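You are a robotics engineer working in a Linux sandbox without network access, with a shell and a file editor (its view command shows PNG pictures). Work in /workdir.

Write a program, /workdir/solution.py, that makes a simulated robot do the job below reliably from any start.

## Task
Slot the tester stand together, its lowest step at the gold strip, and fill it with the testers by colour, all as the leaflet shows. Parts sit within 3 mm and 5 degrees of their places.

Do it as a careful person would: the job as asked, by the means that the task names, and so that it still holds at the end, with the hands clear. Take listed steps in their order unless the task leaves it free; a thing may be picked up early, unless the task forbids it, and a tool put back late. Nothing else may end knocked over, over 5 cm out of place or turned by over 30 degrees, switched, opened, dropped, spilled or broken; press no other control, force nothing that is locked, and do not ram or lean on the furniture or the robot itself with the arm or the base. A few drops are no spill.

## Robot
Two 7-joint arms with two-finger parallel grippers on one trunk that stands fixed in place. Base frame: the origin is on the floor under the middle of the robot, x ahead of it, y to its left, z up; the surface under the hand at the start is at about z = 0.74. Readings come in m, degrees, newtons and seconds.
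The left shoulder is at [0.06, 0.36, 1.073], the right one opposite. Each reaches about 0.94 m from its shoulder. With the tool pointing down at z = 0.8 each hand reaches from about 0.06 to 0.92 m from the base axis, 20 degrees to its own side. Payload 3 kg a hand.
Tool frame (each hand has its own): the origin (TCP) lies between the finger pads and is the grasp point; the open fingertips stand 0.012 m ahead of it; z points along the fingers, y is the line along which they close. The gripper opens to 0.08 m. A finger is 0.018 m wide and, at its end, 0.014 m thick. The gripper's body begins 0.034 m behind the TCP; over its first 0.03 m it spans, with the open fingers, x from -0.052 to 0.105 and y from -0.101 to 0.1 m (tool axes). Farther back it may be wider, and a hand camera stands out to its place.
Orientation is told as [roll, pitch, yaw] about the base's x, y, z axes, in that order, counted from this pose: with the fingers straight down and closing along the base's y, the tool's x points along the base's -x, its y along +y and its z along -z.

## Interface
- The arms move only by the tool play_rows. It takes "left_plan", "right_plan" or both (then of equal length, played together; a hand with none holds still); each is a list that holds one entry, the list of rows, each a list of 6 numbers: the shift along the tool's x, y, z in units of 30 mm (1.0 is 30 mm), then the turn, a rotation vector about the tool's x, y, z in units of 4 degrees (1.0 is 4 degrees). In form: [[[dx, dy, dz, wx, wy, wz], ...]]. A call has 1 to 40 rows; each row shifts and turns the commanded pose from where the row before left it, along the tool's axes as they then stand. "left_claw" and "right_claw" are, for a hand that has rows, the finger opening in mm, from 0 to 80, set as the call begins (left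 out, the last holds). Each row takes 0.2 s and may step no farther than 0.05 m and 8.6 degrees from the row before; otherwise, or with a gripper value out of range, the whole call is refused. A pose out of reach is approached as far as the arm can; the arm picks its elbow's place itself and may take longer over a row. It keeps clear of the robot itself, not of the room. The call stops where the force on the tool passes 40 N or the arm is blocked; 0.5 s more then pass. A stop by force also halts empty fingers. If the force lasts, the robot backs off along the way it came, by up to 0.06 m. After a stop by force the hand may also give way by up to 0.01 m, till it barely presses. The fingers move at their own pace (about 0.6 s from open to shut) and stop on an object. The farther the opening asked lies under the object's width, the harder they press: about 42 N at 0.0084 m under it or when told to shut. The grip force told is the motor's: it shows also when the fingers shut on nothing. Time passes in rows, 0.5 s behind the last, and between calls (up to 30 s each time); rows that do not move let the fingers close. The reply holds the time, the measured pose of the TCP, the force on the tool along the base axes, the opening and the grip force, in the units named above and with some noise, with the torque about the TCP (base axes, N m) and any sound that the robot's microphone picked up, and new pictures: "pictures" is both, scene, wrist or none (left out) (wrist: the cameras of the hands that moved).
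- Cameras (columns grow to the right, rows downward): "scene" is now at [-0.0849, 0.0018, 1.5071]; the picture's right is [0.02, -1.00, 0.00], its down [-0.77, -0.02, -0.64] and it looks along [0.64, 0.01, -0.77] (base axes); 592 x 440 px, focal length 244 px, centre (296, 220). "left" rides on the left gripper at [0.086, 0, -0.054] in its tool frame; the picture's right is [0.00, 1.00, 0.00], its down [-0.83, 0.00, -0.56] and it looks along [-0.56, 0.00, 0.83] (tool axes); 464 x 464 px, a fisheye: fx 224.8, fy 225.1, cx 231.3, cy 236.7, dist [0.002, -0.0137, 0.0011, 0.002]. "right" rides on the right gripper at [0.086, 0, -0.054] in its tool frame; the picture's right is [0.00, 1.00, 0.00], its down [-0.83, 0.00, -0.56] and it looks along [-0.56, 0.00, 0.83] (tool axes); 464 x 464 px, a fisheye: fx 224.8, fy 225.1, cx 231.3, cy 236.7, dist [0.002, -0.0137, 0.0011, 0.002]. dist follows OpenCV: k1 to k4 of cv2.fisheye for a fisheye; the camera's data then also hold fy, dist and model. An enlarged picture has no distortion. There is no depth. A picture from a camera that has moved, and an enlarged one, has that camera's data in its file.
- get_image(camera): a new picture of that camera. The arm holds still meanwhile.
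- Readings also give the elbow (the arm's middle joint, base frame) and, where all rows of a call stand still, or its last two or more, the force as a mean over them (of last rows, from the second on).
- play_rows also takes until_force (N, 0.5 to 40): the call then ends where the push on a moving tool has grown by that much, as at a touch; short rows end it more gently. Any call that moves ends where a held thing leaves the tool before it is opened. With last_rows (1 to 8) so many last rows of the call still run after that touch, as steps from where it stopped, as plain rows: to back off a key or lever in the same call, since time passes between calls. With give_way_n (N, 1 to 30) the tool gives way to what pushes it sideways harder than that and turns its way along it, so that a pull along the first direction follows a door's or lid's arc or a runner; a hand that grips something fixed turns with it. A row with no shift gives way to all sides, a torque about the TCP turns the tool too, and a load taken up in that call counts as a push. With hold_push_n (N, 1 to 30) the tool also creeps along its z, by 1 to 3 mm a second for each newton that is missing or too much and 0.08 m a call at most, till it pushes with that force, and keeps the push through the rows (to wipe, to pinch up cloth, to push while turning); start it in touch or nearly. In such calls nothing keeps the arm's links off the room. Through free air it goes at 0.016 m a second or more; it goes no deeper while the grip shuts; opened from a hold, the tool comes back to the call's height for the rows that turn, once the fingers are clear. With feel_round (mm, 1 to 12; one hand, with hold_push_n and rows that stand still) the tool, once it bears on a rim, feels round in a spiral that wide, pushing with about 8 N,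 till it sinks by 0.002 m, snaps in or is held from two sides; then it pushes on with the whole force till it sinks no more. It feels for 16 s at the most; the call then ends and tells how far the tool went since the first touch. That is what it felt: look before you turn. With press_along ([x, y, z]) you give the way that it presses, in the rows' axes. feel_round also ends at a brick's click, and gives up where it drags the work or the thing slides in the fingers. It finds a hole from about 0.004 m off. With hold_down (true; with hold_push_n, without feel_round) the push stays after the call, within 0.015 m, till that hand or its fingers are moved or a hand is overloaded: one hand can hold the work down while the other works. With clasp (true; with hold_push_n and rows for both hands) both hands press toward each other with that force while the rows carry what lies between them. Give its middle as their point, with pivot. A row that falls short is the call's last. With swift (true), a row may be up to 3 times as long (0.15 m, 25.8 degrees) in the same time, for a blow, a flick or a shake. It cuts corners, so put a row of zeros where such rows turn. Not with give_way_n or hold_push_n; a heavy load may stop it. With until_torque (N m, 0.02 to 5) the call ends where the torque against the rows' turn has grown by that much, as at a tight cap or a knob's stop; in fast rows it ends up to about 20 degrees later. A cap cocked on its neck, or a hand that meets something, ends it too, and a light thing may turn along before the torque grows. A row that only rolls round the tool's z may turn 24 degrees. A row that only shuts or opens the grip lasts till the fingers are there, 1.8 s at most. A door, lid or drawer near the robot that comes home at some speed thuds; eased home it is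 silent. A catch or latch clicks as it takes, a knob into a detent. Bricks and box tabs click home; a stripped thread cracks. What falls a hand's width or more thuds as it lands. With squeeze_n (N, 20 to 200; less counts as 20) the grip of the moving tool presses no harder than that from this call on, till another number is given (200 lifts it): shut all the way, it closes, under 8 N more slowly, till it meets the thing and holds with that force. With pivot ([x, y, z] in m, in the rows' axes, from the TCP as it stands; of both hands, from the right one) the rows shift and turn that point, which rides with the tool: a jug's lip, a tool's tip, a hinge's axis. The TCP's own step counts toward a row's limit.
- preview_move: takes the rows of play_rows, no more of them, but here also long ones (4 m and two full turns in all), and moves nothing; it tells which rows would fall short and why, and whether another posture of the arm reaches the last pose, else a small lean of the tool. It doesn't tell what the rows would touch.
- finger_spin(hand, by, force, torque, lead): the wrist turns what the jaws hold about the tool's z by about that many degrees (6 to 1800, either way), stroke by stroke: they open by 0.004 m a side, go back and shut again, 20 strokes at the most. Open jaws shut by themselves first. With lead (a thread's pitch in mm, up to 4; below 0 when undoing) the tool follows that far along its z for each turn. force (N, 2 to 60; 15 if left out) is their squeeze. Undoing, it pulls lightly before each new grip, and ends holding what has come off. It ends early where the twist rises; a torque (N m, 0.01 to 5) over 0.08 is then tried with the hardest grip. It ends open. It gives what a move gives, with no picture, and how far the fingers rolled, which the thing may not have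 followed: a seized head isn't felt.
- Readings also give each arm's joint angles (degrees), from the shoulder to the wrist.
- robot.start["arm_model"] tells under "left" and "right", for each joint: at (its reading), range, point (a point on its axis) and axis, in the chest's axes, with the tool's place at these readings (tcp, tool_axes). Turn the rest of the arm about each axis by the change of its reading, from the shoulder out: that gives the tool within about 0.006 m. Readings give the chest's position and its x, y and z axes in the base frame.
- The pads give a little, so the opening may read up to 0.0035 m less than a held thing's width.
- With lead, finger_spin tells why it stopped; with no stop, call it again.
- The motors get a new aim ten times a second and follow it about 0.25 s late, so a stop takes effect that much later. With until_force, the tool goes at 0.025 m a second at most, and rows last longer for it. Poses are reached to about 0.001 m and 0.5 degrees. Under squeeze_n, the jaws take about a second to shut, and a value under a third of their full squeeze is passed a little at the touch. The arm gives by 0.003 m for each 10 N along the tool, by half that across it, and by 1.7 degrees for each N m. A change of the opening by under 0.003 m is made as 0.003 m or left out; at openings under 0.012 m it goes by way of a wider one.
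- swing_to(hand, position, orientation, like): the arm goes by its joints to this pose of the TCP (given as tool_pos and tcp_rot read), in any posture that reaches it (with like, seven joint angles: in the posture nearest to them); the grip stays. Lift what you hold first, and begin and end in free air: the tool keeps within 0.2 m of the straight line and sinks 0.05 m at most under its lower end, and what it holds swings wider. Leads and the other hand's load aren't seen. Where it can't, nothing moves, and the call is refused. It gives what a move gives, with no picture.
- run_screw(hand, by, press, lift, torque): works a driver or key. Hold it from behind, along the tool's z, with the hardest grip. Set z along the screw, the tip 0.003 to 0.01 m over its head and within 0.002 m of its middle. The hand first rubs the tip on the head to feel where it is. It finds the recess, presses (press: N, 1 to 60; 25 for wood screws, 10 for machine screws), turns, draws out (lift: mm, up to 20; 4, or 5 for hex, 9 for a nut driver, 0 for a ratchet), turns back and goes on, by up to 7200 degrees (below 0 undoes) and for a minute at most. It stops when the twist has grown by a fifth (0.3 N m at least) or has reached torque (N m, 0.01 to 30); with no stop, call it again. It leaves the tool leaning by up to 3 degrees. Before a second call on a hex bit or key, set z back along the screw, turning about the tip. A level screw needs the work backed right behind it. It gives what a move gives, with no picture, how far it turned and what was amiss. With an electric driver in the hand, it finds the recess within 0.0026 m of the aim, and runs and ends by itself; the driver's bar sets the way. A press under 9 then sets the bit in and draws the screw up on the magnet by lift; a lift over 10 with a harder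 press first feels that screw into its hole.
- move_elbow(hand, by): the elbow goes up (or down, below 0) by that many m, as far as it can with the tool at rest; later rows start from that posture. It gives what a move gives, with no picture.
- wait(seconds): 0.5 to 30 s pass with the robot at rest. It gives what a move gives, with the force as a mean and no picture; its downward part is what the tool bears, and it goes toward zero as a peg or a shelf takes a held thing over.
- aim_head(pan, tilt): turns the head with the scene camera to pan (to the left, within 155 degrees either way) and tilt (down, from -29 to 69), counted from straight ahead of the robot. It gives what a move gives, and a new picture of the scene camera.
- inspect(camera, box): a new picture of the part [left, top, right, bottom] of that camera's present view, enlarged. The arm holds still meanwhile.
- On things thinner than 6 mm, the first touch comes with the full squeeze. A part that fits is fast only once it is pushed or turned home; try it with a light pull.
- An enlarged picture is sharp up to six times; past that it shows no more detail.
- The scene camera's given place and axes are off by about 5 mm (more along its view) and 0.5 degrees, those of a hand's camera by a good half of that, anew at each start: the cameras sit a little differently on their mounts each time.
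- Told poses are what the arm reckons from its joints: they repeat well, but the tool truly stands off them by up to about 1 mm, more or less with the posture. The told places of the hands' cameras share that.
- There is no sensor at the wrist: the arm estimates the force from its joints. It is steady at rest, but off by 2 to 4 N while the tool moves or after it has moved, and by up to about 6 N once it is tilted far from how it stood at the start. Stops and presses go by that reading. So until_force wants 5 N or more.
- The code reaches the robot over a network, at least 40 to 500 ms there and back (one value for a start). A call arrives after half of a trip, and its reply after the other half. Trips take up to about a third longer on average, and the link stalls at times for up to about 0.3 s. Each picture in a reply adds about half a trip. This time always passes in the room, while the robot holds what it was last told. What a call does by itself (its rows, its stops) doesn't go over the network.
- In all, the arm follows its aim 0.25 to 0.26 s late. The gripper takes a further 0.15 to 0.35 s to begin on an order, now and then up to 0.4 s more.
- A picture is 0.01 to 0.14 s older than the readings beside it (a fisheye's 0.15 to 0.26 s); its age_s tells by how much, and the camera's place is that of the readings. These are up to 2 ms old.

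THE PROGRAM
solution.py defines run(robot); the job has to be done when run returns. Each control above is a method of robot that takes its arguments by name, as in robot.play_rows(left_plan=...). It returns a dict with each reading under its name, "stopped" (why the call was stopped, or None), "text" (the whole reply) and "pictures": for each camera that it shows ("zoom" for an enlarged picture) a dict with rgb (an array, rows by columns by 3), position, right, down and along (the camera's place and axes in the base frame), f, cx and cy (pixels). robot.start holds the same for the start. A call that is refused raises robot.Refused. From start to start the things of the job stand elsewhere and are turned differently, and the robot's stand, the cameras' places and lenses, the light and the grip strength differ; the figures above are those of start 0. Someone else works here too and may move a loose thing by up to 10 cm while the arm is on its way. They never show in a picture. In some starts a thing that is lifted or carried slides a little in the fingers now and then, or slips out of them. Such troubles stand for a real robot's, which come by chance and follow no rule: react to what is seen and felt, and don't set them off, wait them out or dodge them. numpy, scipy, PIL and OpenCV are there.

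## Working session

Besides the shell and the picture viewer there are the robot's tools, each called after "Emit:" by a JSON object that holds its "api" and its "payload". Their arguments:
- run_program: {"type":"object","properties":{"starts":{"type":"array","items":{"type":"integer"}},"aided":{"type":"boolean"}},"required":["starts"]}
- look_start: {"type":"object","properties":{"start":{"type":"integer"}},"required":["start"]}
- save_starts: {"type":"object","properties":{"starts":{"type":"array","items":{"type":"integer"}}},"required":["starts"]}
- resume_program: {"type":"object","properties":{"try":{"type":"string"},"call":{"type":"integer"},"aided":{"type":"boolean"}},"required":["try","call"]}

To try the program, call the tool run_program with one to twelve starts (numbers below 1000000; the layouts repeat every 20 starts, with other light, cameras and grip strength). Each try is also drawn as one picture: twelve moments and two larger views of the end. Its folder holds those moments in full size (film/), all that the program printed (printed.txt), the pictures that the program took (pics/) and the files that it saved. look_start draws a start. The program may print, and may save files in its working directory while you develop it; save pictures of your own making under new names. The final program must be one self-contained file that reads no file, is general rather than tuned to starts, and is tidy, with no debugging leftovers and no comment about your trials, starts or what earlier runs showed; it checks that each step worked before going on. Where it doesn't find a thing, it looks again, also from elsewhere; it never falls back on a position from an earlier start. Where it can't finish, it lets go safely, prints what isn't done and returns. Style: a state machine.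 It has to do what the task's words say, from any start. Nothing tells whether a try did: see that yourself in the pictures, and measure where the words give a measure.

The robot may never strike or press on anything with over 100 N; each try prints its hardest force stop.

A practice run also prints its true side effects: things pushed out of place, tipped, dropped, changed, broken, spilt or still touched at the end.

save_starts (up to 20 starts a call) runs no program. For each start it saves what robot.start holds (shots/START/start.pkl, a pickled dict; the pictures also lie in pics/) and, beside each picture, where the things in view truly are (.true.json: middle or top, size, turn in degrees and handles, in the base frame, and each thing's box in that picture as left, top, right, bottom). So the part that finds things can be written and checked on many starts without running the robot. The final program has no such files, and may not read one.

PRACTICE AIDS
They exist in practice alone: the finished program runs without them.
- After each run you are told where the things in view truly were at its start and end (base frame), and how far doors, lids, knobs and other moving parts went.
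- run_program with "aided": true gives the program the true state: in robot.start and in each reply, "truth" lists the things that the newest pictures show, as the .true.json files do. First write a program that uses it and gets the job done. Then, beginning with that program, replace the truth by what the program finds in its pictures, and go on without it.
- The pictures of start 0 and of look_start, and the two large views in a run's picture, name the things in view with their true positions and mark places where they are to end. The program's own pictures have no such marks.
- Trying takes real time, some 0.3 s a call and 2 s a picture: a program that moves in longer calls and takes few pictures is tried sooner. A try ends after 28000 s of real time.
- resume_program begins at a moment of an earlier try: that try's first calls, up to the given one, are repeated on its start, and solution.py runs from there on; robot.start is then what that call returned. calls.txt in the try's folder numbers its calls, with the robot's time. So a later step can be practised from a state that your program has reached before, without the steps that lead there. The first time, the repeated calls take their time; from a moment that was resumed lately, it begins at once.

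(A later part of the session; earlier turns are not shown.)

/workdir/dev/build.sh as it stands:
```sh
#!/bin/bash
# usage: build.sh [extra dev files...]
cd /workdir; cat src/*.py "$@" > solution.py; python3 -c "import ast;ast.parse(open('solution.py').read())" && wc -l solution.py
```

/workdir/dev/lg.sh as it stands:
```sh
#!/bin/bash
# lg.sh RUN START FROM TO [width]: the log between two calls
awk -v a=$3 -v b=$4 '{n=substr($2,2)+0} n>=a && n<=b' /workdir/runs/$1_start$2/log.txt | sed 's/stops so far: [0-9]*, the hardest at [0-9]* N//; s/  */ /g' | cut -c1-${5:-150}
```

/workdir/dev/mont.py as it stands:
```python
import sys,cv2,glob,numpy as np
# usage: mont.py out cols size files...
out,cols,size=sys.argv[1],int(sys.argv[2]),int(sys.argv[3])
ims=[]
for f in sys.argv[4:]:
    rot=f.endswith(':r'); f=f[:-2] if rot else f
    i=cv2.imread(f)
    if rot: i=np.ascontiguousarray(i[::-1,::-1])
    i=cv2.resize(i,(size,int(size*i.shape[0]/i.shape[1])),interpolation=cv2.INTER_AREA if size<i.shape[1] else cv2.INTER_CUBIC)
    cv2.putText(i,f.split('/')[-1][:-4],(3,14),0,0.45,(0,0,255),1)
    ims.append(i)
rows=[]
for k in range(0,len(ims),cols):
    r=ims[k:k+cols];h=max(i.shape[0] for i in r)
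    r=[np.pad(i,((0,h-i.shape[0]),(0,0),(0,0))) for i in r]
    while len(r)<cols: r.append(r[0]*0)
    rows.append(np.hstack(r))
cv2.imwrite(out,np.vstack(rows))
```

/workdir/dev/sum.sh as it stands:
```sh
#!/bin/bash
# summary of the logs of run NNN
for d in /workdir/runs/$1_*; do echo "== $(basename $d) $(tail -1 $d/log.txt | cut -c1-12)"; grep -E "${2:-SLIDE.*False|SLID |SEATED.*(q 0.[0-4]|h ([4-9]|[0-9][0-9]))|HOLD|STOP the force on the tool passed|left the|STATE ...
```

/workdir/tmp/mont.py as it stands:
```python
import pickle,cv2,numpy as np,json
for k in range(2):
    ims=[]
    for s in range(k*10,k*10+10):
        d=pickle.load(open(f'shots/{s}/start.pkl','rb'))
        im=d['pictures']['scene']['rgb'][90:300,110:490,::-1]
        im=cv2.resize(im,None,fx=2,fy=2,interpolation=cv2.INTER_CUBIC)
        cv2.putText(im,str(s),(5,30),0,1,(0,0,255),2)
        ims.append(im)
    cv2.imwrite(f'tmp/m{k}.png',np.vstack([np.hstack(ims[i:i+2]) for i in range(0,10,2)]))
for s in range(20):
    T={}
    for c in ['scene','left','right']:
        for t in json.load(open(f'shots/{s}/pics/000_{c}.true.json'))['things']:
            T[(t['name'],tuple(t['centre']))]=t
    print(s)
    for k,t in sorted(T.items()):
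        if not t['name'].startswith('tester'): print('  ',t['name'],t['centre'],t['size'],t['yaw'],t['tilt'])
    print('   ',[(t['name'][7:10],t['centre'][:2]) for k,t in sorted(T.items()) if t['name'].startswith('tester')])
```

```bash
cd /workdir && dev/sum.sh 023 "SLIDE|SLID |SEATED|STATE (failed|recover|search|relocate)"; dev/lg.sh 023 120 100 118 150 | grep -v LOOK; python3 dev/mont.py tmp/m.png 2 600 runs/023_start120/ov_108.jpg runs/023_start120/ov_113.jpg
```

```text
== 023_start120 354.7 #207 S
178.7 #101    SEATED left cheek q 0.67 h 1.0
178.7 #101    SEATED right cheek q 0.77 h 1.3
184.9 #106    SEATED left cheek q 0.68 h 1.1
184.9 #106    SEATED right cheek q 0.67 h 1.8
193.1 #113    SLIDE cross brace r True end-home [ 0.2  0.4 -0.9] miss -0.4 fails 0
198.2 #117    SEATED cross brace q 0.86 h 0.1
253.7 #146    SLIDE pot shelf l True end-home [-0.2 -0.3  0.1] miss 0.5 fails 0
257.1 #148    SEATED pot shelf q 0.95 h 1.0
284.6 #164    SLIDE middle shelf l True end-home [ 0.1  0.5 -0.1] miss 1.0 fails 0
288.3 #166    SEATED middle shelf q 0.88 h 1.2
312.9 #182    SLIDE top shelf l True end-home [ 0.6 -0.3  0.2] miss 0.8 fails 0
317.0 #184    SEATED top shelf q 0.88 h 1.4
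341.1 #200    SLIDE header sign r True end-home [-0.   0.8  0.4] miss 0.4 fails 0
346.8 #204    SEATED header sign q 0.79 h 0.2
177.7 #100 swing r 0 [539.2 -9.9 900.9] [ 0. 0.2 -6.5] F [ 1.4 -1.1 -0.4] gap 5.4 
178.7 #101 play_ r 2 [539.3 -9.9 900.7] [ 0. 0.2 -6.6] F [ 1.3 -1. -0.4] gap 5.4 
178.7 #101 fit group17 pr 5.0 d [ 0.1 1.4 0. -0. -0. -0.1] q 0.75 615 0.7
178.7 #101 fit CHEEK pr 1.5 d [ 0.3 -0. 0.7 -0. -0.2 0.1] q 0.67 267 0.8
178.7 #101 fit CHEEK pr 3 d [ 0.4 -0. -6.3 -0. -0.2 0.1] q 0.67 268 0.8
178.7 #101 SEATED left cheek q 0.67 h 1.0
178.7 #101 fit CHEEK pr 1.5 d [-0.2 0.4 1.2 -0.6 0. -0. ] q 0.77 94 0.3
178.7 #101 fit CHEEK pr 3 d [-0.3 0.4 -5.7 -1.1 -0.1 0.1] q 0.75 95 0.3
178.7 #101 SEATED right cheek q 0.77 h 1.3
180.3 #102 play_ l 2 [ 360.6 600.4 1129.9] [ -0.2 -28. -41.9] F [ 1. -0.7 0.9] gap 5.8 
180.3 #103 SIDE left 103 f 860
180.3 #103 fit group17 pr 3 d [ 1.5 -4.2 1.1 -0.2 0.2 -0.3] q 0.76 970 1.0
180.3 #103 fit BRACE pr 1.2 d [ 0.1 0.4 -0.6 0.4 -0.1 -0.1] q 0.79 258 1.1
180.3 #103 fit BRACE pr 5 d [ 0.1 0.4 -6.6 0.4 -0.1 -0.1] q 0.79 258 1.1
180.3 #103 fit BRACE pr 5 d [ -0.5 0.4 -16.8 0.1 1.9 -0. ] q 0.59 263 1.1
180.3 #103 fit BRACE pr 10 d [ 0.1 0.4 -6.6 0.4 -0.1 -0.1] q 0.79 258 1.1
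180.3 #103 fit BRACE pr 0 d [ 0. 0.5 0. 0. 0. -0.2] q 0.61 64 0.4
180.3 #103 fit group17 pr 1.2 d [-0. 0.1 0.6 -0. -0. -0. ] q 0.79 614 0.7
182.4 #104 play_ r 2 [539.5 -9. 881.8] [ 0.1 0.2 -7.1] F [ 0.1 -0.4 0.7] gap 5.4 
183.9 #105 play_ r 1 {'until_force': 9} [539.1 -9.2 861.6] [ 0. 0.2 -7.1] F [ 0.1 -0.9 1.3] gap 5.4 
184.9 #106 play_ r 2 [539.2 -9.2 862. ] [ 0. 0.2 -7.1] F [ 0.2 -0.7 1.3] gap 5.4 
184.9 #106 fit group17 pr 5.0 d [ 0.2 -0.3 0. -0. -0. 0. ] q 0.70 541 0.6
184.9 #106 fit CHEEK pr 1.5 d [ 0.3 0. 0.8 -0.2 0.2 -0. ] q 0.68 238 0.7
184.9 #106 fit CHEEK pr 3 d [ 0.3 0. -6.3 -0.1 0.2 -0. ] q 0.66 237 0.7
184.9 #106 SEATED left cheek q 0.68 h 1.1
184.9 #106 fit CHEEK pr 1.5 d [-0.1 0.3 1.4 -0.4 -0.2 0.2] q 0.67 64 0.2
184.9 #106 fit CHEEK pr 3 d [-0.2 0.3 -5.5 -1.1 -0.3 0.3] q 0.71 62 0.2
184.9 #106 SEATED right cheek q 0.67 h 1.8
186.5 #107 play_ l 2 [ 360.5 600.6 1129.9] [ -0.2 -28. -41.9] F [ 0.8 -0.8 0.1] gap 5.8 
186.5 #108 SIDE left 108 f 864
186.5 #108 fit group17 pr 3 d [ 1.1 -2.9 1.7 -0.3 0.2 -0.3] q 0.76 876 0.9
186.5 #108 fit BRACE pr 1.2 d [-0.3 0.2 -0.2 0.3 -0.1 -0.1] q 0.82 231 1.0
186.5 #108 fit BRACE pr 5 d [-0.3 0.2 -6.2 0.3 -0.1 -0.1] q 0.82 230 1.0
186.5 #108 fit BRACE pr 5 d [ -0.3 0.2 -18.2 0.3 -0.1 -0.1] q 0.80 234 1.0
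186.5 #108 fit BRACE pr 10 d [-0.3 0.2 -6.2 0.3 -0.1 -0.1] q 0.82 230 1.0
186.5 #108 fit BRACE pr 0 d [-0. 0.2 -0. -0. 0. -0.1] q 0.89 64 0.4
186.5 #108 fit group17 pr 1.2 d [-0.1 0.3 0.9 -0. -0. -0.1] q 0.78 539 0.6
188.5 #109 play_ r 2 [539.6 -9.1 854.9] [ 0. 0.2 -7.1] F [ 0.6 -0.3 1.2] gap 5.4 
191.0 #110 play_ r 2 {'until_force': 9} [539.5 -8.6 807.7] [ 0. 0.1 -7. ] F [-0.1 0.4 3.7] gap 5.4 
192.1 #111 play_ r 2 [539.5 -8.6 807.7] [ 0. 0.1 -7. ] F [0.3 0.5 4. ] gap 5.4 
193.1 #112 play_ l 2 [ 360.4 600.6 1129.9] [ -0.2 -28. -41.9] F [ 0.7 -0.8 0.2] gap 5.8 
193.1 #113 SIDE left 113 f 864
193.1 #113 fit group17 pr 3 d [ 1.4 -3. 1.4 -0.1 0.1 -0.3] q 0.74 850 0.9
193.1 #113 fit BRACE pr 1.2 d [-0. 0.1 -0.3 0.6 -0.2 -0. ] q 0.71 191 0.8
193.1 #113 fit BRACE pr 5 d [ 0. 0.1 -6.2 0.6 -0.3 -0. ] q 0.78 191 0.8
193.1 #113 fit BRACE pr 5 d [ 0. 0.1 -18.2 0.6 -0.3 -0. ] q 0.78 192 0.8
193.1 #113 fit BRACE pr 10 d [-0. 0.1 -6.3 0.6 -0.3 -0. ] q 0.71 191 0.8
193.1 #113 fit BRACE pr 0 d [-0. 0.2 0. -0. -0. -0. ] q 0.64 68 0.4
193.1 #113 SLIDE cross brace r True end-home [ 0.2 0.4 -0.9] miss -0.4 fails 0
195.2 #114 play_ r 1 {'right_claw': 14.0} [539.1 -8.9 806.4] [ 0. 0.1 -7. ] F [0.3 0.5 1.6] gap 13.6 
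195.2 #114 STATE check
196.8 #115 play_ r 5 [538.9 -9.1 861. ] [ 0. 0.1 -7. ] F [ 1. -1.1 -0.4] gap 13.6 
196.8 #115 fit group18 pr 5.0 d [-0.1 0.2 0. -0. -0. -0.1] q 0.80 689 0.7
198.2 #116 play_ l 2 [ 360.5 600.6 1129.9] [ -0.2 -28. -41.9] F [ 0.3 -0.9 0.9] gap 5.8 
198.2 #117 SIDE left 117 f 864
198.2 #117 fit group18 pr 3 d [ 1.5 -3.3 1.5 -0.2 0.1 -0.2] q 0.74 1095 1.0
198.2 #117 fit BRACE pr 1.5 d [ 0.1 -1. -0.4 -1.5 -0.2 -0.1] q 0.86 301 1.3
198.2 #117 SEATED cross brace q 0.86 h 0.1
198.2 #117 STATE choose
198.2 #117 STATE hand_over
203.7 #118 swing r 0 [ 359.9 -599.9 1130.5] [ -0.2 -28. 72.2] F [ 1.2 -1.1 0.1] gap 13.6 
```

View /workdir/tmp/m.png

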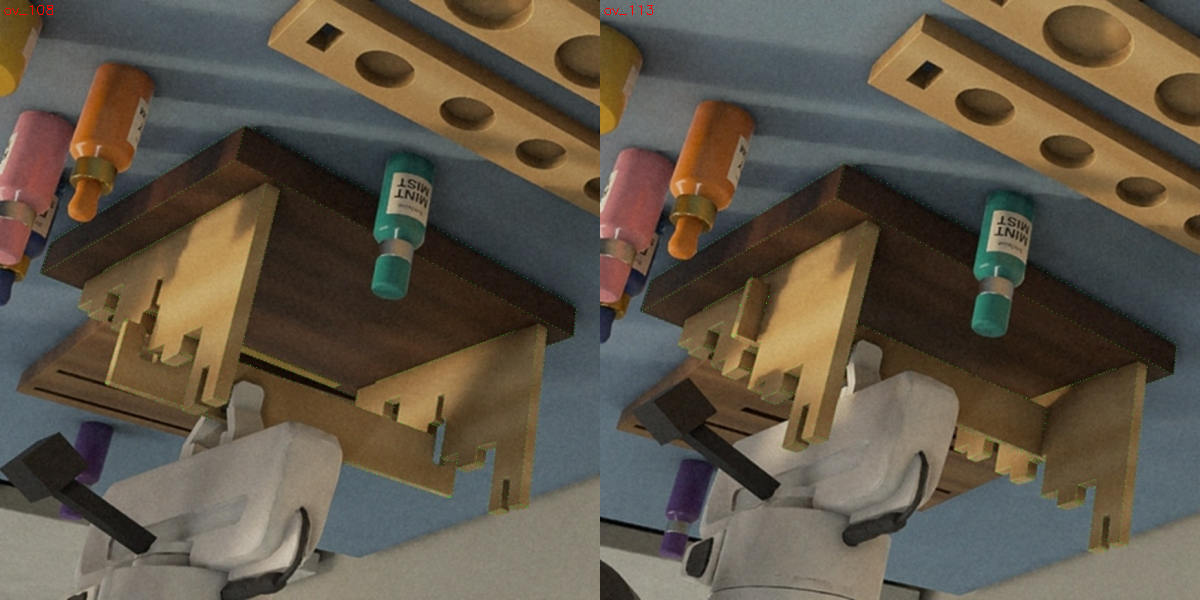

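```bash
cd /workdir && dev/build.sh dev/log.py && cp -r src tmp/src_run024
```

```text
1997 solution.py
```

Emit:
{"api": "run_program", "payload": {"starts": [135,139,140,146,149,156,130,131,132,133,134,137]}}

```text
start 135: the program ran to its end; ended at 730 s after 416 calls; force stops 0; side effects: none; picture: runs/024_start135/film.png
truly, at the start (base frame, m): stand plinth middle [0.504, -0.08, 0.753], turned 2.0 degrees; stepped cheek middle [0.505, -0.282, 0.82], turned -17.0 degrees; stepped cheek middle [0.49, -0.329, 0.82], turned -17.0 degrees; cross brace middle [0.476, -0.377, 0.766], turned -17.0 degrees; header sign middle [0.461, -0.425, 0.801], turned -17.0 degrees; tester pot middle [0.253, -0.436, 0.76], turned -91.0 degrees; tester pot middle [0.346, 0.42, 0.76], turned -59.0 degrees; tester pot middle [0.309, -0.031, 0.76], turned -87.0 degrees; pot shelf middle [0.468, 0.262, 0.746], turned 0.0 degrees; tester dropper middle [0.242, 0.158, 0.784], turned -177.0 degrees; tester dropper middle [0.234, -0.135, 0.784], turned 7.0 degrees; tester dropper middle [0.315, 0.054, 0.784], turned 140.0 degrees; tester dropper middle [0.481, 0.084, 0.784], turned -7.0 degrees; bottle shelf middle [0.485, 0.17, 0.746], turned 0.0 degrees; tester spray middle [0.311, -0.147, 0.784], turned 138.0 degrees; tester spray middle [0.242, -0.274, 0.784], turned -106.0 degrees
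truly, at the end (base frame, m): stand plinth middle [0.504, -0.081, 0.753], turned 2.0 degrees; stepped cheek middle [0.396, -0.079, 0.826], turned 92.0 degrees; stepped cheek middle [0.612, -0.072, 0.826], turned 92.0 degrees; cross brace middle [0.504, -0.07, 0.797], turned -178.0 degrees; header sign middle [0.501, 0.012, 0.92], turned -178.0 degrees; tester pot middle [0.443, -0.15, 0.81], turned 131.0 degrees; tester pot middle [0.507, -0.147, 0.81], turned -30.0 degrees; tester pot middle [0.57, -0.146, 0.81], turned -13.0 degrees; pot shelf middle [0.507, -0.148, 0.792], turned 2.0 degrees; tester dropper middle [0.43, -0.092, 0.866], turned 168.0 degrees; tester dropper middle [0.48, -0.091, 0.866], turned -103.0 degrees; tester dropper middle [0.53, -0.089, 0.866], turned -131.0 degrees; tester dropper middle [0.58, -0.087, 0.866], turned -142.0 degrees; bottle shelf middle [0.503, -0.033, 0.856], turned 2.0 degrees; tester spray middle [0.421, -0.02, 0.899], turned 49.0 degrees; tester spray middle [0.478, -0.034, 0.898], turned 146.0 degrees
The stand is built and filled.

start 139: the program ran to its end; ended at 702 s after 396 calls; force stops 0; side effects: none; picture: runs/024_start139/film.png
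truly, at the start (base frame, m): stand plinth middle [0.615, -0.019, 0.753], turned -174.0 degrees; stepped cheek middle [0.666, -0.229, 0.82], turned -14.0 degrees; stepped cheek middle [0.654, -0.277, 0.82], turned -14.0 degrees; cross brace middle [0.641, -0.326, 0.766], turned -14.0 degrees; header sign middle [0.629, -0.374, 0.801], turned -14.0 degrees; tester pot middle [0.398, -0.136, 0.76], turned 6.0 degrees; tester pot middle [0.416, 0.016, 0.76], turned -90.0 degrees; tester pot middle [0.342, -0.062, 0.76], turned -79.0 degrees; pot shelf middle [0.559, 0.32, 0.746], turned -2.0 degrees; tester dropper middle [0.401, 0.388, 0.784], turned 81.0 degrees; tester dropper middle [0.352, -0.405, 0.784], turned -149.0 degrees; tester dropper middle [0.402, 0.45, 0.784], turned -168.0 degrees; tester dropper middle [0.423, -0.278, 0.784], turned -61.0 degrees; bottle shelf middle [0.556, 0.221, 0.746], turned 3.0 degrees; tester spray middle [0.399, 0.125, 0.784], turned -10.0 degrees; tester spray middle [0.349, 0.201, 0.784], turned 22.0 degrees
truly, at the end (base frame, m): stand plinth middle [0.615, -0.019, 0.753], turned -174.0 degrees; stepped cheek middle [0.723, -0.012, 0.826], turned -84.0 degrees; stepped cheek middle [0.509, -0.036, 0.826], turned -84.0 degrees; cross brace middle [0.617, -0.029, 0.797], turned -174.0 degrees; header sign middle [0.625, -0.11, 0.92], turned 6.0 degrees; tester pot middle [0.671, 0.055, 0.81], turned -62.0 degrees; tester pot middle [0.607, 0.049, 0.81], turned -156.0 degrees; tester pot middle [0.544, 0.041, 0.81], turned -45.0 degrees; pot shelf middle [0.608, 0.048, 0.792], turned 6.0 degrees; tester dropper middle [0.688, -0.001, 0.866], turned 118.0 degrees; tester dropper middle [0.638, -0.006, 0.866], turned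 -131.0 degrees; tester dropper middle [0.589, -0.012, 0.866], turned -90.0 degrees; tester dropper middle [0.539, -0.017, 0.866], turned -58.0 degrees; bottle shelf middle [0.62, -0.067, 0.856], turned 6.0 degrees; tester spray middle [0.695, -0.058, 0.898], turned 57.0 degrees; tester spray middle [0.645, -0.064, 0.898], turned 101.0 degrees
The stand is built and filled.

start 140: the program ran to its end; ended at 803 s after 394 calls; force stops 0; side effects: none; picture: runs/024_start140/film.png
truly, at the start (base frame, m): stand plinth middle [0.588, -0.025, 0.753], turned -7.0 degrees; stepped cheek middle [0.635, -0.192, 0.82], turned 0.0 degrees; stepped cheek middle [0.634, -0.242, 0.82], turned 0.0 degrees; cross brace middle [0.634, -0.292, 0.766], turned 0.0 degrees; header sign middle [0.634, -0.342, 0.801], turned 0.0 degrees; tester pot middle [0.379, -0.223, 0.76], turned 20.0 degrees; tester pot middle [0.343, 0.102, 0.76], turned 78.0 degrees; tester pot middle [0.343, -0.374, 0.76], turned -153.0 degrees; pot shelf middle [0.561, 0.3, 0.746], turned 3.0 degrees; tester dropper middle [0.482, 0.5, 0.784], turned 134.0 degrees; tester dropper middle [0.405, -0.32, 0.784], turned -160.0 degrees; tester dropper middle [0.408, 0.093, 0.784], turned 99.0 degrees; tester dropper middle [0.409, -0.04, 0.784], turned -175.0 degrees; bottle shelf middle [0.566, 0.216, 0.746], turned 0.0 degrees; tester spray middle [0.394, 0.018, 0.784], turned -60.0 degrees; tester spray middle [0.588, -0.447, 0.784], turned 37.0 degrees
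truly, at the end (base frame, m): stand plinth middle [0.588, -0.025, 0.753], turned -7.0 degrees; stepped cheek middle [0.482, -0.006, 0.826], turned 83.0 degrees; stepped cheek middle [0.696, -0.034, 0.826], turned 83.0 degrees; cross brace middle [0.589, -0.015, 0.797], turned -7.0 degrees; header sign middle [0.6, 0.066, 0.92], turned 173.0 degrees; tester pot middle [0.516, -0.084, 0.81], turned -74.0 degrees; tester pot middle [0.58, -0.092, 0.81], turned 82.0 degrees; tester pot middle [0.643, -0.1, 0.81], turned 136.0 degrees; pot shelf middle [0.58, -0.092, 0.792], turned -7.0 degrees; tester dropper middle [0.513, -0.027, 0.866], turned -93.0 degrees; tester dropper middle [0.562, -0.033, 0.866], turned 125.0 degrees; tester dropper middle [0.612, -0.038, 0.866], turned 179.0 degrees; tester dropper middle [0.661, -0.045, 0.866], turned -141.0 degrees; bottle shelf middle [0.594, 0.022, 0.856], turned -7.0 degrees; tester spray middle [0.52, 0.032, 0.898], turned 7.0 degrees; tester spray middle [0.57, 0.026, 0.898], turned 56.0 degrees
The stand is built and filled.

start 146: the program ran to its end; ended at 249 s after 132 calls; force stops 0; side effects: none; picture: runs/024_start146/film.png
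truly, at the start (base frame, m): stand plinth middle [0.676, -0.07, 0.753], turned -176.0 degrees; stepped cheek middle [0.596, -0.249, 0.82], turned 5.0 degrees; stepped cheek middle [0.601, -0.299, 0.82], turned 5.0 degrees; cross brace middle [0.605, -0.349, 0.766], turned 5.0 degrees; header sign middle [0.609, -0.399, 0.801], turned 5.0 degrees; tester pot middle [0.314, -0.109, 0.76], turned -36.0 degrees; tester pot middle [0.423, 0.025, 0.76], turned -53.0 degrees; tester pot middle [0.343, -0.305, 0.76], turned 130.0 degrees; pot shelf middle [0.504, 0.468, 0.746], turned 178.0 degrees; tester dropper middle [0.353, 0.165, 0.784], turned 56.0 degrees; tester dropper middle [0.549, -0.478, 0.784], turned -56.0 degrees; tester dropper middle [0.367, 0.335, 0.784], turned 57.0 degrees; tester dropper middle [0.385, -0.162, 0.784], turned 161.0 degrees; bottle shelf middle [0.532, 0.187, 0.746], turned 13.0 degrees; tester spray middle [0.566, 0.097, 0.784], turned 72.0 degrees; tester spray middle [0.391, -0.048, 0.784], turned -102.0 degrees
truly, at the end (base frame, m): stand plinth middle [0.659, -0.055, 0.753], turned -176.0 degrees; stepped cheek middle [0.768, -0.052, 0.826], turned -86.0 degrees; stepped cheek middle [0.552, -0.068, 0.826], turned -86.0 degrees; cross brace middle [0.553, -0.346, 0.78], turned 18.0 degrees; header sign middle [0.54, 0.42, 0.752], turned -3.0 degrees; tester pot middle [0.314, -0.109, 0.76], turned -36.0 degrees; tester pot middle [0.423, 0.025, 0.76], turned -53.0 degrees; tester pot middle [0.343, -0.305, 0.76], turned 130.0 degrees; pot shelf middle [0.504, 0.468, 0.746], turned 178.0 degrees; tester dropper middle [0.353, 0.165, 0.784], turned 56.0 degrees; tester dropper middle [0.549, -0.478, 0.784], turned -56.0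 degrees; tester dropper middle [0.367, 0.335, 0.784], turned 57.0 degrees; tester dropper middle [0.385, -0.162, 0.784], turned 161.0 degrees; bottle shelf middle [0.532, 0.187, 0.746], turned 13.0 degrees; tester spray middle [0.566, 0.097, 0.784], turned 72.0 degrees; tester spray middle [0.391, -0.048, 0.784], turned -102.0 degrees
Not done: cross brace, pot shelf, middle shelf, top shelf, header sign, pink spray, purple spray, teal spray, black spray, brown dropper, red dropper, orange dropper, blue dropper, white pot, yellow pot, green pot

start 149: the program ran to its end; ended at 846 s after 454 calls; force stops 0; side effects: none; picture: runs/024_start149/film.png
truly, at the start (base frame, m): stand plinth middle [0.808, 0.091, 0.753], turned -180.0 degrees; stepped cheek middle [0.716, -0.075, 0.82], turned 4.0 degrees; stepped cheek middle [0.72, -0.125, 0.82], turned 4.0 degrees; cross brace middle [0.724, -0.175, 0.766], turned 4.0 degrees; header sign middle [0.728, -0.225, 0.801], turned 4.0 degrees; tester pot middle [0.516, 0.09, 0.76], turned -132.0 degrees; tester pot middle [0.487, 0.007, 0.76], turned 178.0 degrees; tester pot middle [0.444, -0.285, 0.76], turned -24.0 degrees; pot shelf middle [0.695, 0.414, 0.746], turned -179.0 degrees; tester dropper middle [0.483, 0.214, 0.784], turned -97.0 degrees; tester dropper middle [0.499, -0.166, 0.784], turned -85.0 degrees; tester dropper middle [0.603, 0.026, 0.784], turned 42.0 degrees; tester dropper middle [0.429, -0.185, 0.784], turned -3.0 degrees; bottle shelf middle [0.697, 0.323, 0.746], turned 2.0 degrees; tester spray middle [0.425, 0.384, 0.784], turned -59.0 degrees; tester spray middle [0.438, -0.101, 0.784], turned 62.0 degrees
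truly, at the end (base frame, m): stand plinth middle [0.726, 0.128, 0.753], turned 180.0 degrees; stepped cheek middle [0.834, 0.122, 0.826], turned -90.0 degrees; stepped cheek middle [0.618, 0.124, 0.826], turned -90.0 degrees; cross brace middle [0.726, 0.118, 0.797], turned 0.0 degrees; header sign middle [0.726, 0.036, 0.92], turned -1.0 degrees; tester pot middle [0.792, 0.194, 0.81], turned 138.0 degrees; tester pot middle [0.727, 0.195, 0.81], turned 174.0 degrees; tester pot middle [0.663, 0.195, 0.81], turned -31.0 degrees; pot shelf middle [0.727, 0.196, 0.792], turned 179.0 degrees; tester dropper middle [0.803, 0.138, 0.866], turned -65.0 degrees; tester dropper middle [0.753, 0.138, 0.866], turned -74.0 degrees; tester dropper middle [0.703, 0.139, 0.866], turned 22.0 degrees; tester dropper middle [0.652, 0.14, 0.866], turned -7.0 degrees; bottle shelf middle [0.726, 0.08, 0.856], turned -1.0 degrees; tester spray middle [0.802, 0.079, 0.898], turned -29.0 degrees; tester spray middle [0.752, 0.079, 0.898], turned 73.0 degrees
The stand is built and filled.

start 156: the program ran to its end; ended at 806 s after 468 calls; force stops 0; side effects: none; picture: runs/024_start156/film.png
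truly, at the start (base frame, m): stand plinth middle [0.768, 0.037, 0.753], turned -180.0 degrees; stepped cheek middle [0.704, -0.121, 0.82], turned -2.0 degrees; stepped cheek middle [0.702, -0.171, 0.82], turned -2.0 degrees; cross brace middle [0.701, -0.22, 0.766], turned -2.0 degrees; header sign middle [0.699, -0.27, 0.801], turned -2.0 degrees; tester pot middle [0.556, -0.395, 0.76], turned 82.0 degrees; tester pot middle [0.468, 0.466, 0.76], turned 118.0 degrees; tester pot middle [0.484, -0.215, 0.76], turned -113.0 degrees; pot shelf middle [0.619, 0.316, 0.746], turned 4.0 degrees; tester dropper middle [0.459, 0.318, 0.784], turned 90.0 degrees; tester dropper middle [0.754, -0.406, 0.784], turned 74.0 degrees; tester dropper middle [0.524, -0.011, 0.784], turned -178.0 degrees; tester dropper middle [0.464, -0.329, 0.784], turned -68.0 degrees; bottle shelf middle [0.658, 0.207, 0.746], turned 6.0 degrees; tester spray middle [0.578, 0.064, 0.784], turned -34.0 degrees; tester spray middle [0.579, -0.045, 0.784], turned 157.0 degrees
truly, at the end (base frame, m): stand plinth middle [0.651, 0.043, 0.753], turned -180.0 degrees; stepped cheek middle [0.759, 0.039, 0.826], turned -90.0 degrees; stepped cheek middle [0.543, 0.038, 0.826], turned -90.0 degrees; cross brace middle [0.651, 0.034, 0.797], turned -180.0 degrees; header sign middle [0.652, -0.049, 0.92], turned 0.0 degrees; tester pot middle [0.716, 0.111, 0.81], turned -38.0 degrees; tester pot middle [0.651, 0.111, 0.81], turned 145.0 degrees; tester pot middle [0.588, 0.111, 0.81], turned -116.0 degrees; pot shelf middle [0.651, 0.111, 0.792], turned 0.0 degrees; tester dropper middle [0.726, 0.055, 0.866], turned 150.0 degrees; tester dropper middle [0.676, 0.055, 0.866], turned -67.0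 degrees; tester dropper middle [0.627, 0.054, 0.866], turned 118.0 degrees; tester dropper middle [0.576, 0.054, 0.866], turned -72.0 degrees; bottle shelf middle [0.652, -0.005, 0.856], turned 0.0 degrees; tester spray middle [0.727, -0.005, 0.898], turned -94.0 degrees; tester spray middle [0.677, -0.005, 0.898], turned -27.0 degrees
The stand is built and filled.

start 130: the program ran to its end; ended at 785 s after 454 calls; force stops 0; side effects: none; picture: runs/024_start130/film.png
truly, at the start (base frame, m): stand plinth middle [0.689, -0.013, 0.753], turned 91.0 degrees; stepped cheek middle [0.58, -0.213, 0.82], turned 12.0 degrees; stepped cheek middle [0.59, -0.262, 0.82], turned 12.0 degrees; cross brace middle [0.6, -0.311, 0.766], turned 12.0 degrees; header sign middle [0.61, -0.36, 0.801], turned 12.0 degrees; tester pot middle [0.444, 0.029, 0.76], turned -44.0 degrees; tester pot middle [0.327, 0.27, 0.76], turned 157.0 degrees; tester pot middle [0.371, -0.28, 0.76], turned 45.0 degrees; pot shelf middle [0.574, 0.282, 0.746], turned -3.0 degrees; tester dropper middle [0.374, 0.118, 0.784], turned -102.0 degrees; tester dropper middle [0.401, -0.143, 0.784], turned -132.0 degrees; tester dropper middle [0.412, 0.317, 0.784], turned 114.0 degrees; tester dropper middle [0.375, 0.025, 0.784], turned -34.0 degrees; bottle shelf middle [0.568, 0.186, 0.746], turned -7.0 degrees; tester spray middle [0.419, 0.408, 0.784], turned -136.0 degrees; tester spray middle [0.329, -0.039, 0.784], turned -11.0 degrees
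truly, at the end (base frame, m): stand plinth middle [0.613, -0.013, 0.753], turned 92.0 degrees; stepped cheek middle [0.613, -0.121, 0.826], turned -178.0 degrees; stepped cheek middle [0.603, 0.095, 0.826], turned -177.0 degrees; cross brace middle [0.603, -0.013, 0.797], turned 93.0 degrees; header sign middle [0.521, -0.017, 0.92], turned -87.0 degrees; tester pot middle [0.684, -0.073, 0.81], turned 124.0 degrees; tester pot middle [0.68, -0.01, 0.81], turned 172.0 degrees; tester pot middle [0.678, 0.054, 0.81], turned 44.0 degrees; pot shelf middle [0.681, -0.01, 0.792], turned -88.0 degrees; tester dropper middle [0.627, -0.087, 0.866], turned 22.0 degrees; tester dropper middle [0.625, -0.037, 0.866], turned 123.0 degrees; tester dropper middle [0.622, 0.013, 0.866], turned 114.0 degrees; tester dropper middle [0.619, 0.064, 0.866], turned 27.0 degrees; bottle shelf middle [0.566, -0.015, 0.856], turned -88.0 degrees; tester spray middle [0.569, -0.09, 0.898], turned -163.0 degrees; tester spray middle [0.567, -0.04, 0.898], turned -11.0 degrees
The stand is built and filled.

start 131: the program ran to its end; ended at 836 s after 404 calls; force stops 0; side effects: none; picture: runs/024_start131/film.png
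truly, at the start (base frame, m): stand plinth middle [0.571, 0.074, 0.753], turned -91.0 degrees; stepped cheek middle [0.568, -0.104, 0.82], turned -1.0 degrees; stepped cheek middle [0.567, -0.154, 0.82], turned -1.0 degrees; cross brace middle [0.567, -0.204, 0.766], turned -1.0 degrees; header sign middle [0.566, -0.254, 0.801], turned -1.0 degrees; tester pot middle [0.348, -0.343, 0.76], turned -50.0 degrees; tester pot middle [0.388, 0.333, 0.76], turned -71.0 degrees; tester pot middle [0.541, -0.355, 0.76], turned -126.0 degrees; pot shelf middle [0.599, 0.345, 0.746], turned -2.0 degrees; tester dropper middle [0.404, 0.399, 0.784], turned -51.0 degrees; tester dropper middle [0.727, -0.377, 0.784], turned -26.0 degrees; tester dropper middle [0.384, 0.082, 0.784], turned 112.0 degrees; tester dropper middle [0.339, -0.157, 0.784], turned 93.0 degrees; bottle shelf middle [0.567, 0.259, 0.746], turned 1.0 degrees; tester spray middle [0.343, 0.451, 0.784], turned -124.0 degrees; tester spray middle [0.377, -0.274, 0.784], turned -12.0 degrees
truly, at the end (base frame, m): stand plinth middle [0.571, 0.074, 0.753], turned -91.0 degrees; stepped cheek middle [0.579, 0.182, 0.826], turned -1.0 degrees; stepped cheek middle [0.574, -0.034, 0.826], turned -1.0 degrees; cross brace middle [0.581, 0.074, 0.797], turned -91.0 degrees; header sign middle [0.663, 0.072, 0.92], turned -91.0 degrees; tester pot middle [0.506, 0.139, 0.81], turned 143.0 degrees; tester pot middle [0.504, 0.075, 0.81], turned 105.0 degrees; tester pot middle [0.502, 0.011, 0.81], turned 169.0 degrees; pot shelf middle [0.504, 0.076, 0.792], turned 89.0 degrees; tester dropper middle [0.562, 0.149, 0.866], turned 98.0 degrees; tester dropper middle [0.562, 0.098, 0.866], turned -91.0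 degrees; tester dropper middle [0.561, 0.048, 0.866], turned 108.0 degrees; tester dropper middle [0.559, -0.002, 0.866], turned 178.0 degrees; bottle shelf middle [0.619, 0.072, 0.856], turned 89.0 degrees; tester spray middle [0.621, 0.147, 0.898], turned -5.0 degrees; tester spray middle [0.621, 0.098, 0.898], turned 178.0 degrees
The stand is built and filled.

start 132: the program ran to its end; ended at 671 s after 401 calls; force stops 0; side effects: none; picture: runs/024_start132/film.png
truly, at the start (base frame, m): stand plinth middle [0.711, -0.055, 0.753], turned -94.0 degrees; stepped cheek middle [0.73, -0.243, 0.82], turned -2.0 degrees; stepped cheek middle [0.728, -0.293, 0.82], turned -2.0 degrees; cross brace middle [0.726, -0.343, 0.766], turned -2.0 degrees; header sign middle [0.724, -0.393, 0.801], turned -2.0 degrees; tester pot middle [0.524, -0.293, 0.76], turned 112.0 degrees; tester pot middle [0.514, 0.035, 0.76], turned 54.0 degrees; tester pot middle [0.684, -0.507, 0.76], turned -111.0 degrees; pot shelf middle [0.685, 0.255, 0.746], turned 0.0 degrees; tester dropper middle [0.5, 0.396, 0.784], turned -51.0 degrees; tester dropper middle [0.437, -0.289, 0.784], turned 110.0 degrees; tester dropper middle [0.463, 0.254, 0.784], turned -34.0 degrees; tester dropper middle [0.514, -0.08, 0.784], turned 135.0 degrees; bottle shelf middle [0.642, 0.162, 0.746], turned -10.0 degrees; tester spray middle [0.47, 0.142, 0.784], turned 156.0 degrees; tester spray middle [0.433, -0.36, 0.784], turned 166.0 degrees
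truly, at the end (base frame, m): stand plinth middle [0.711, -0.055, 0.753], turned -94.0 degrees; stepped cheek middle [0.723, 0.053, 0.826], turned -4.0 degrees; stepped cheek middle [0.71, -0.163, 0.826], turned -4.0 degrees; cross brace middle [0.722, -0.055, 0.797], turned 86.0 degrees; header sign middle [0.804, -0.061, 0.92], turned 86.0 degrees; tester pot middle [0.649, 0.013, 0.81], turned 18.0 degrees; tester pot middle [0.644, -0.051, 0.81], turned 63.0 degrees; tester pot middle [0.641, -0.115, 0.81], turned -117.0 degrees; pot shelf middle [0.644, -0.051, 0.792], turned 86.0 degrees; tester dropper middle [0.706, 0.021, 0.866], turned 36.0 degrees; tester dropper middle [0.703, -0.029, 0.866], turned -47.0 degrees; tester dropper middle [0.7, -0.08, 0.866], turned 110.0 degrees; tester dropper middle [0.697, -0.129, 0.866], turned 69.0 degrees; bottle shelf middle [0.759, -0.058, 0.856], turned 86.0 degrees; tester spray middle [0.765, 0.016, 0.898], turned -87.0 degrees; tester spray middle [0.761, -0.033, 0.898], turned 24.0 degrees
The stand is built and filled.

start 133: the program ran to its end; ended at 747 s after 417 calls; force stops 1, the hardest at 40 N; side effects: none; picture: runs/024_start133/film.png
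truly, at the start (base frame, m): stand plinth middle [0.71, -0.075, 0.753], turned -81.0 degrees; stepped cheek middle [0.722, -0.32, 0.82], turned -6.0 degrees; stepped cheek middle [0.717, -0.37, 0.82], turned -6.0 degrees; cross brace middle [0.711, -0.419, 0.766], turned -6.0 degrees; header sign middle [0.706, -0.469, 0.801], turned -6.0 degrees; tester pot middle [0.512, -0.014, 0.76], turned 21.0 degrees; tester pot middle [0.497, 0.091, 0.76], turned 13.0 degrees; tester pot middle [0.5, -0.361, 0.76], turned 24.0 degrees; pot shelf middle [0.663, 0.244, 0.746], turned 15.0 degrees; tester dropper middle [0.505, 0.246, 0.784], turned -178.0 degrees; tester dropper middle [0.5, -0.433, 0.784], turned -113.0 degrees; tester dropper middle [0.493, 0.176, 0.784], turned 131.0 degrees; tester dropper middle [0.441, 0.119, 0.784], turned -85.0 degrees; bottle shelf middle [0.691, 0.127, 0.746], turned -3.0 degrees; tester spray middle [0.462, -0.263, 0.784], turned 93.0 degrees; tester spray middle [0.478, -0.142, 0.784], turned 78.0 degrees
truly, at the end (base frame, m): stand plinth middle [0.696, -0.072, 0.753], turned -81.0 degrees; stepped cheek middle [0.683, 0.035, 0.826], turned 9.0 degrees; stepped cheek middle [0.719, -0.178, 0.826], turned 9.0 degrees; cross brace middle [0.706, -0.071, 0.797], turned 100.0 degrees; header sign middle [0.787, -0.057, 0.92], turned 99.0 degrees; tester pot middle [0.62, -0.021, 0.81], turned 15.0 degrees; tester pot middle [0.63, -0.083, 0.81], turned 19.0 degrees; tester pot middle [0.64, -0.147, 0.81], turned -60.0 degrees; pot shelf middle [0.63, -0.084, 0.792], turned 99.0 degrees; tester dropper middle [0.674, 0.0, 0.866], turned -64.0 degrees; tester dropper middle [0.682, -0.05, 0.866], turned 178.0 degrees; tester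 dropper middle [0.69, -0.099, 0.866], turned -102.0 degrees; tester dropper middle [0.699, -0.149, 0.866], turned -138.0 degrees; bottle shelf middle [0.687, -0.074, 0.824], turned 99.0 degrees; tester spray middle [0.732, 0.009, 0.898], turned -18.0 degrees; tester spray middle [0.74, -0.041, 0.898], turned -6.0 degrees
The stand is built and filled.

start 134: the program ran to its end; ended at 717 s after 400 calls; force stops 0; side effects: none; picture: runs/024_start134/film.png
truly, at the start (base frame, m): stand plinth middle [0.649, -0.038, 0.753], turned -92.0 degrees; stepped cheek middle [0.65, -0.238, 0.82], turned 6.0 degrees; stepped cheek middle [0.655, -0.288, 0.82], turned 6.0 degrees; cross brace middle [0.66, -0.338, 0.766], turned 6.0 degrees; header sign middle [0.665, -0.388, 0.801], turned 6.0 degrees; tester pot middle [0.461, -0.042, 0.76], turned -29.0 degrees; tester pot middle [0.484, 0.047, 0.76], turned -168.0 degrees; tester pot middle [0.411, -0.292, 0.76], turned -173.0 degrees; pot shelf middle [0.611, 0.235, 0.746], turned 10.0 degrees; tester dropper middle [0.433, 0.419, 0.784], turned -33.0 degrees; tester dropper middle [0.44, -0.413, 0.784], turned 98.0 degrees; tester dropper middle [0.447, 0.126, 0.784], turned -22.0 degrees; tester dropper middle [0.398, -0.003, 0.784], turned -102.0 degrees; bottle shelf middle [0.652, 0.144, 0.746], turned 0.0 degrees; tester spray middle [0.632, 0.437, 0.784], turned 58.0 degrees; tester spray middle [0.437, -0.208, 0.784], turned -48.0 degrees
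truly, at the end (base frame, m): stand plinth middle [0.649, -0.038, 0.753], turned -92.0 degrees; stepped cheek middle [0.658, 0.07, 0.826], turned -2.0 degrees; stepped cheek middle [0.651, -0.146, 0.826], turned -2.0 degrees; header sign middle [0.742, -0.041, 0.92], turned 88.0 degrees; tester pot middle [0.584, 0.028, 0.81], turned -31.0 degrees; tester pot middle [0.582, -0.036, 0.81], turned -159.0 degrees; tester pot middle [0.58, -0.099, 0.81], turned 17.0 degrees; pot shelf middle [0.582, -0.036, 0.792], turned -92.0 degrees; tester dropper middle [0.642, 0.036, 0.866], turned 114.0 degrees; tester dropper middle [0.64, -0.013, 0.866], turned -42.0 degrees; tester dropper middle [0.639, -0.063, 0.866], turned -27.0 degrees; tester dropper middle [0.637, -0.114, 0.866], turned 162.0 degrees; bottle shelf middle [0.639, -0.038, 0.824], turned 88.0 degrees; tester spray middle [0.7, 0.035, 0.898], turned 131.0 degrees; tester spray middle [0.698, -0.015, 0.898], turned 171.0 degrees; tester spray middle [0.696, -0.065, 0.898], turned 134.0 degrees
The stand is built and filled.

start 137: the program ran to its end; ended at 754 s after 400 calls; force stops 0; side effects: none; picture: runs/024_start137/film.png
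truly, at the start (base frame, m): stand plinth middle [0.503, -0.039, 0.753], turned -94.0 degrees; stepped cheek middle [0.602, -0.226, 0.82], turned -1.0 degrees; stepped cheek middle [0.601, -0.276, 0.82], turned -1.0 degrees; cross brace middle [0.6, -0.326, 0.766], turned -1.0 degrees; header sign middle [0.6, -0.376, 0.801], turned -1.0 degrees; tester pot middle [0.328, -0.224, 0.76], turned 41.0 degrees; tester pot middle [0.268, 0.221, 0.76], turned 18.0 degrees; tester pot middle [0.354, -0.375, 0.76], turned -47.0 degrees; pot shelf middle [0.471, 0.265, 0.746], turned 3.0 degrees; tester dropper middle [0.29, 0.123, 0.784], turned 20.0 degrees; tester dropper middle [0.387, -0.3, 0.784], turned 150.0 degrees; tester dropper middle [0.295, 0.35, 0.784], turned -6.0 degrees; tester dropper middle [0.258, -0.144, 0.784], turned 39.0 degrees; bottle shelf middle [0.471, 0.184, 0.746], turned 0.0 degrees; tester spray middle [0.291, -0.043, 0.784], turned -90.0 degrees; tester spray middle [0.341, -0.445, 0.784], turned -4.0 degrees
truly, at the end (base frame, m): stand plinth middle [0.503, -0.039, 0.753], turned -94.0 degrees; stepped cheek middle [0.516, 0.069, 0.826], turned -4.0 degrees; stepped cheek middle [0.5, -0.147, 0.826], turned -4.0 degrees; cross brace middle [0.513, -0.039, 0.797], turned 86.0 degrees; header sign middle [0.595, -0.046, 0.92], turned 86.0 degrees; tester pot middle [0.441, 0.03, 0.81], turned 51.0 degrees; tester pot middle [0.436, -0.033, 0.81], turned -49.0 degrees; tester pot middle [0.431, -0.097, 0.81], turned 170.0 degrees; pot shelf middle [0.436, -0.033, 0.792], turned -94.0 degrees; tester dropper middle [0.498, 0.038, 0.866], turned -15.0 degrees; tester dropper middle [0.495, -0.013, 0.866], turned -37.0 degrees; tester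 dropper middle [0.491, -0.063, 0.866], turned 155.0 degrees; tester dropper middle [0.487, -0.113, 0.866], turned 77.0 degrees; bottle shelf middle [0.551, -0.042, 0.856], turned 85.0 degrees; tester spray middle [0.557, 0.033, 0.898], turned 99.0 degrees; tester spray middle [0.553, -0.018, 0.898], turned -146.0 degrees
The stand is built and filled.
```

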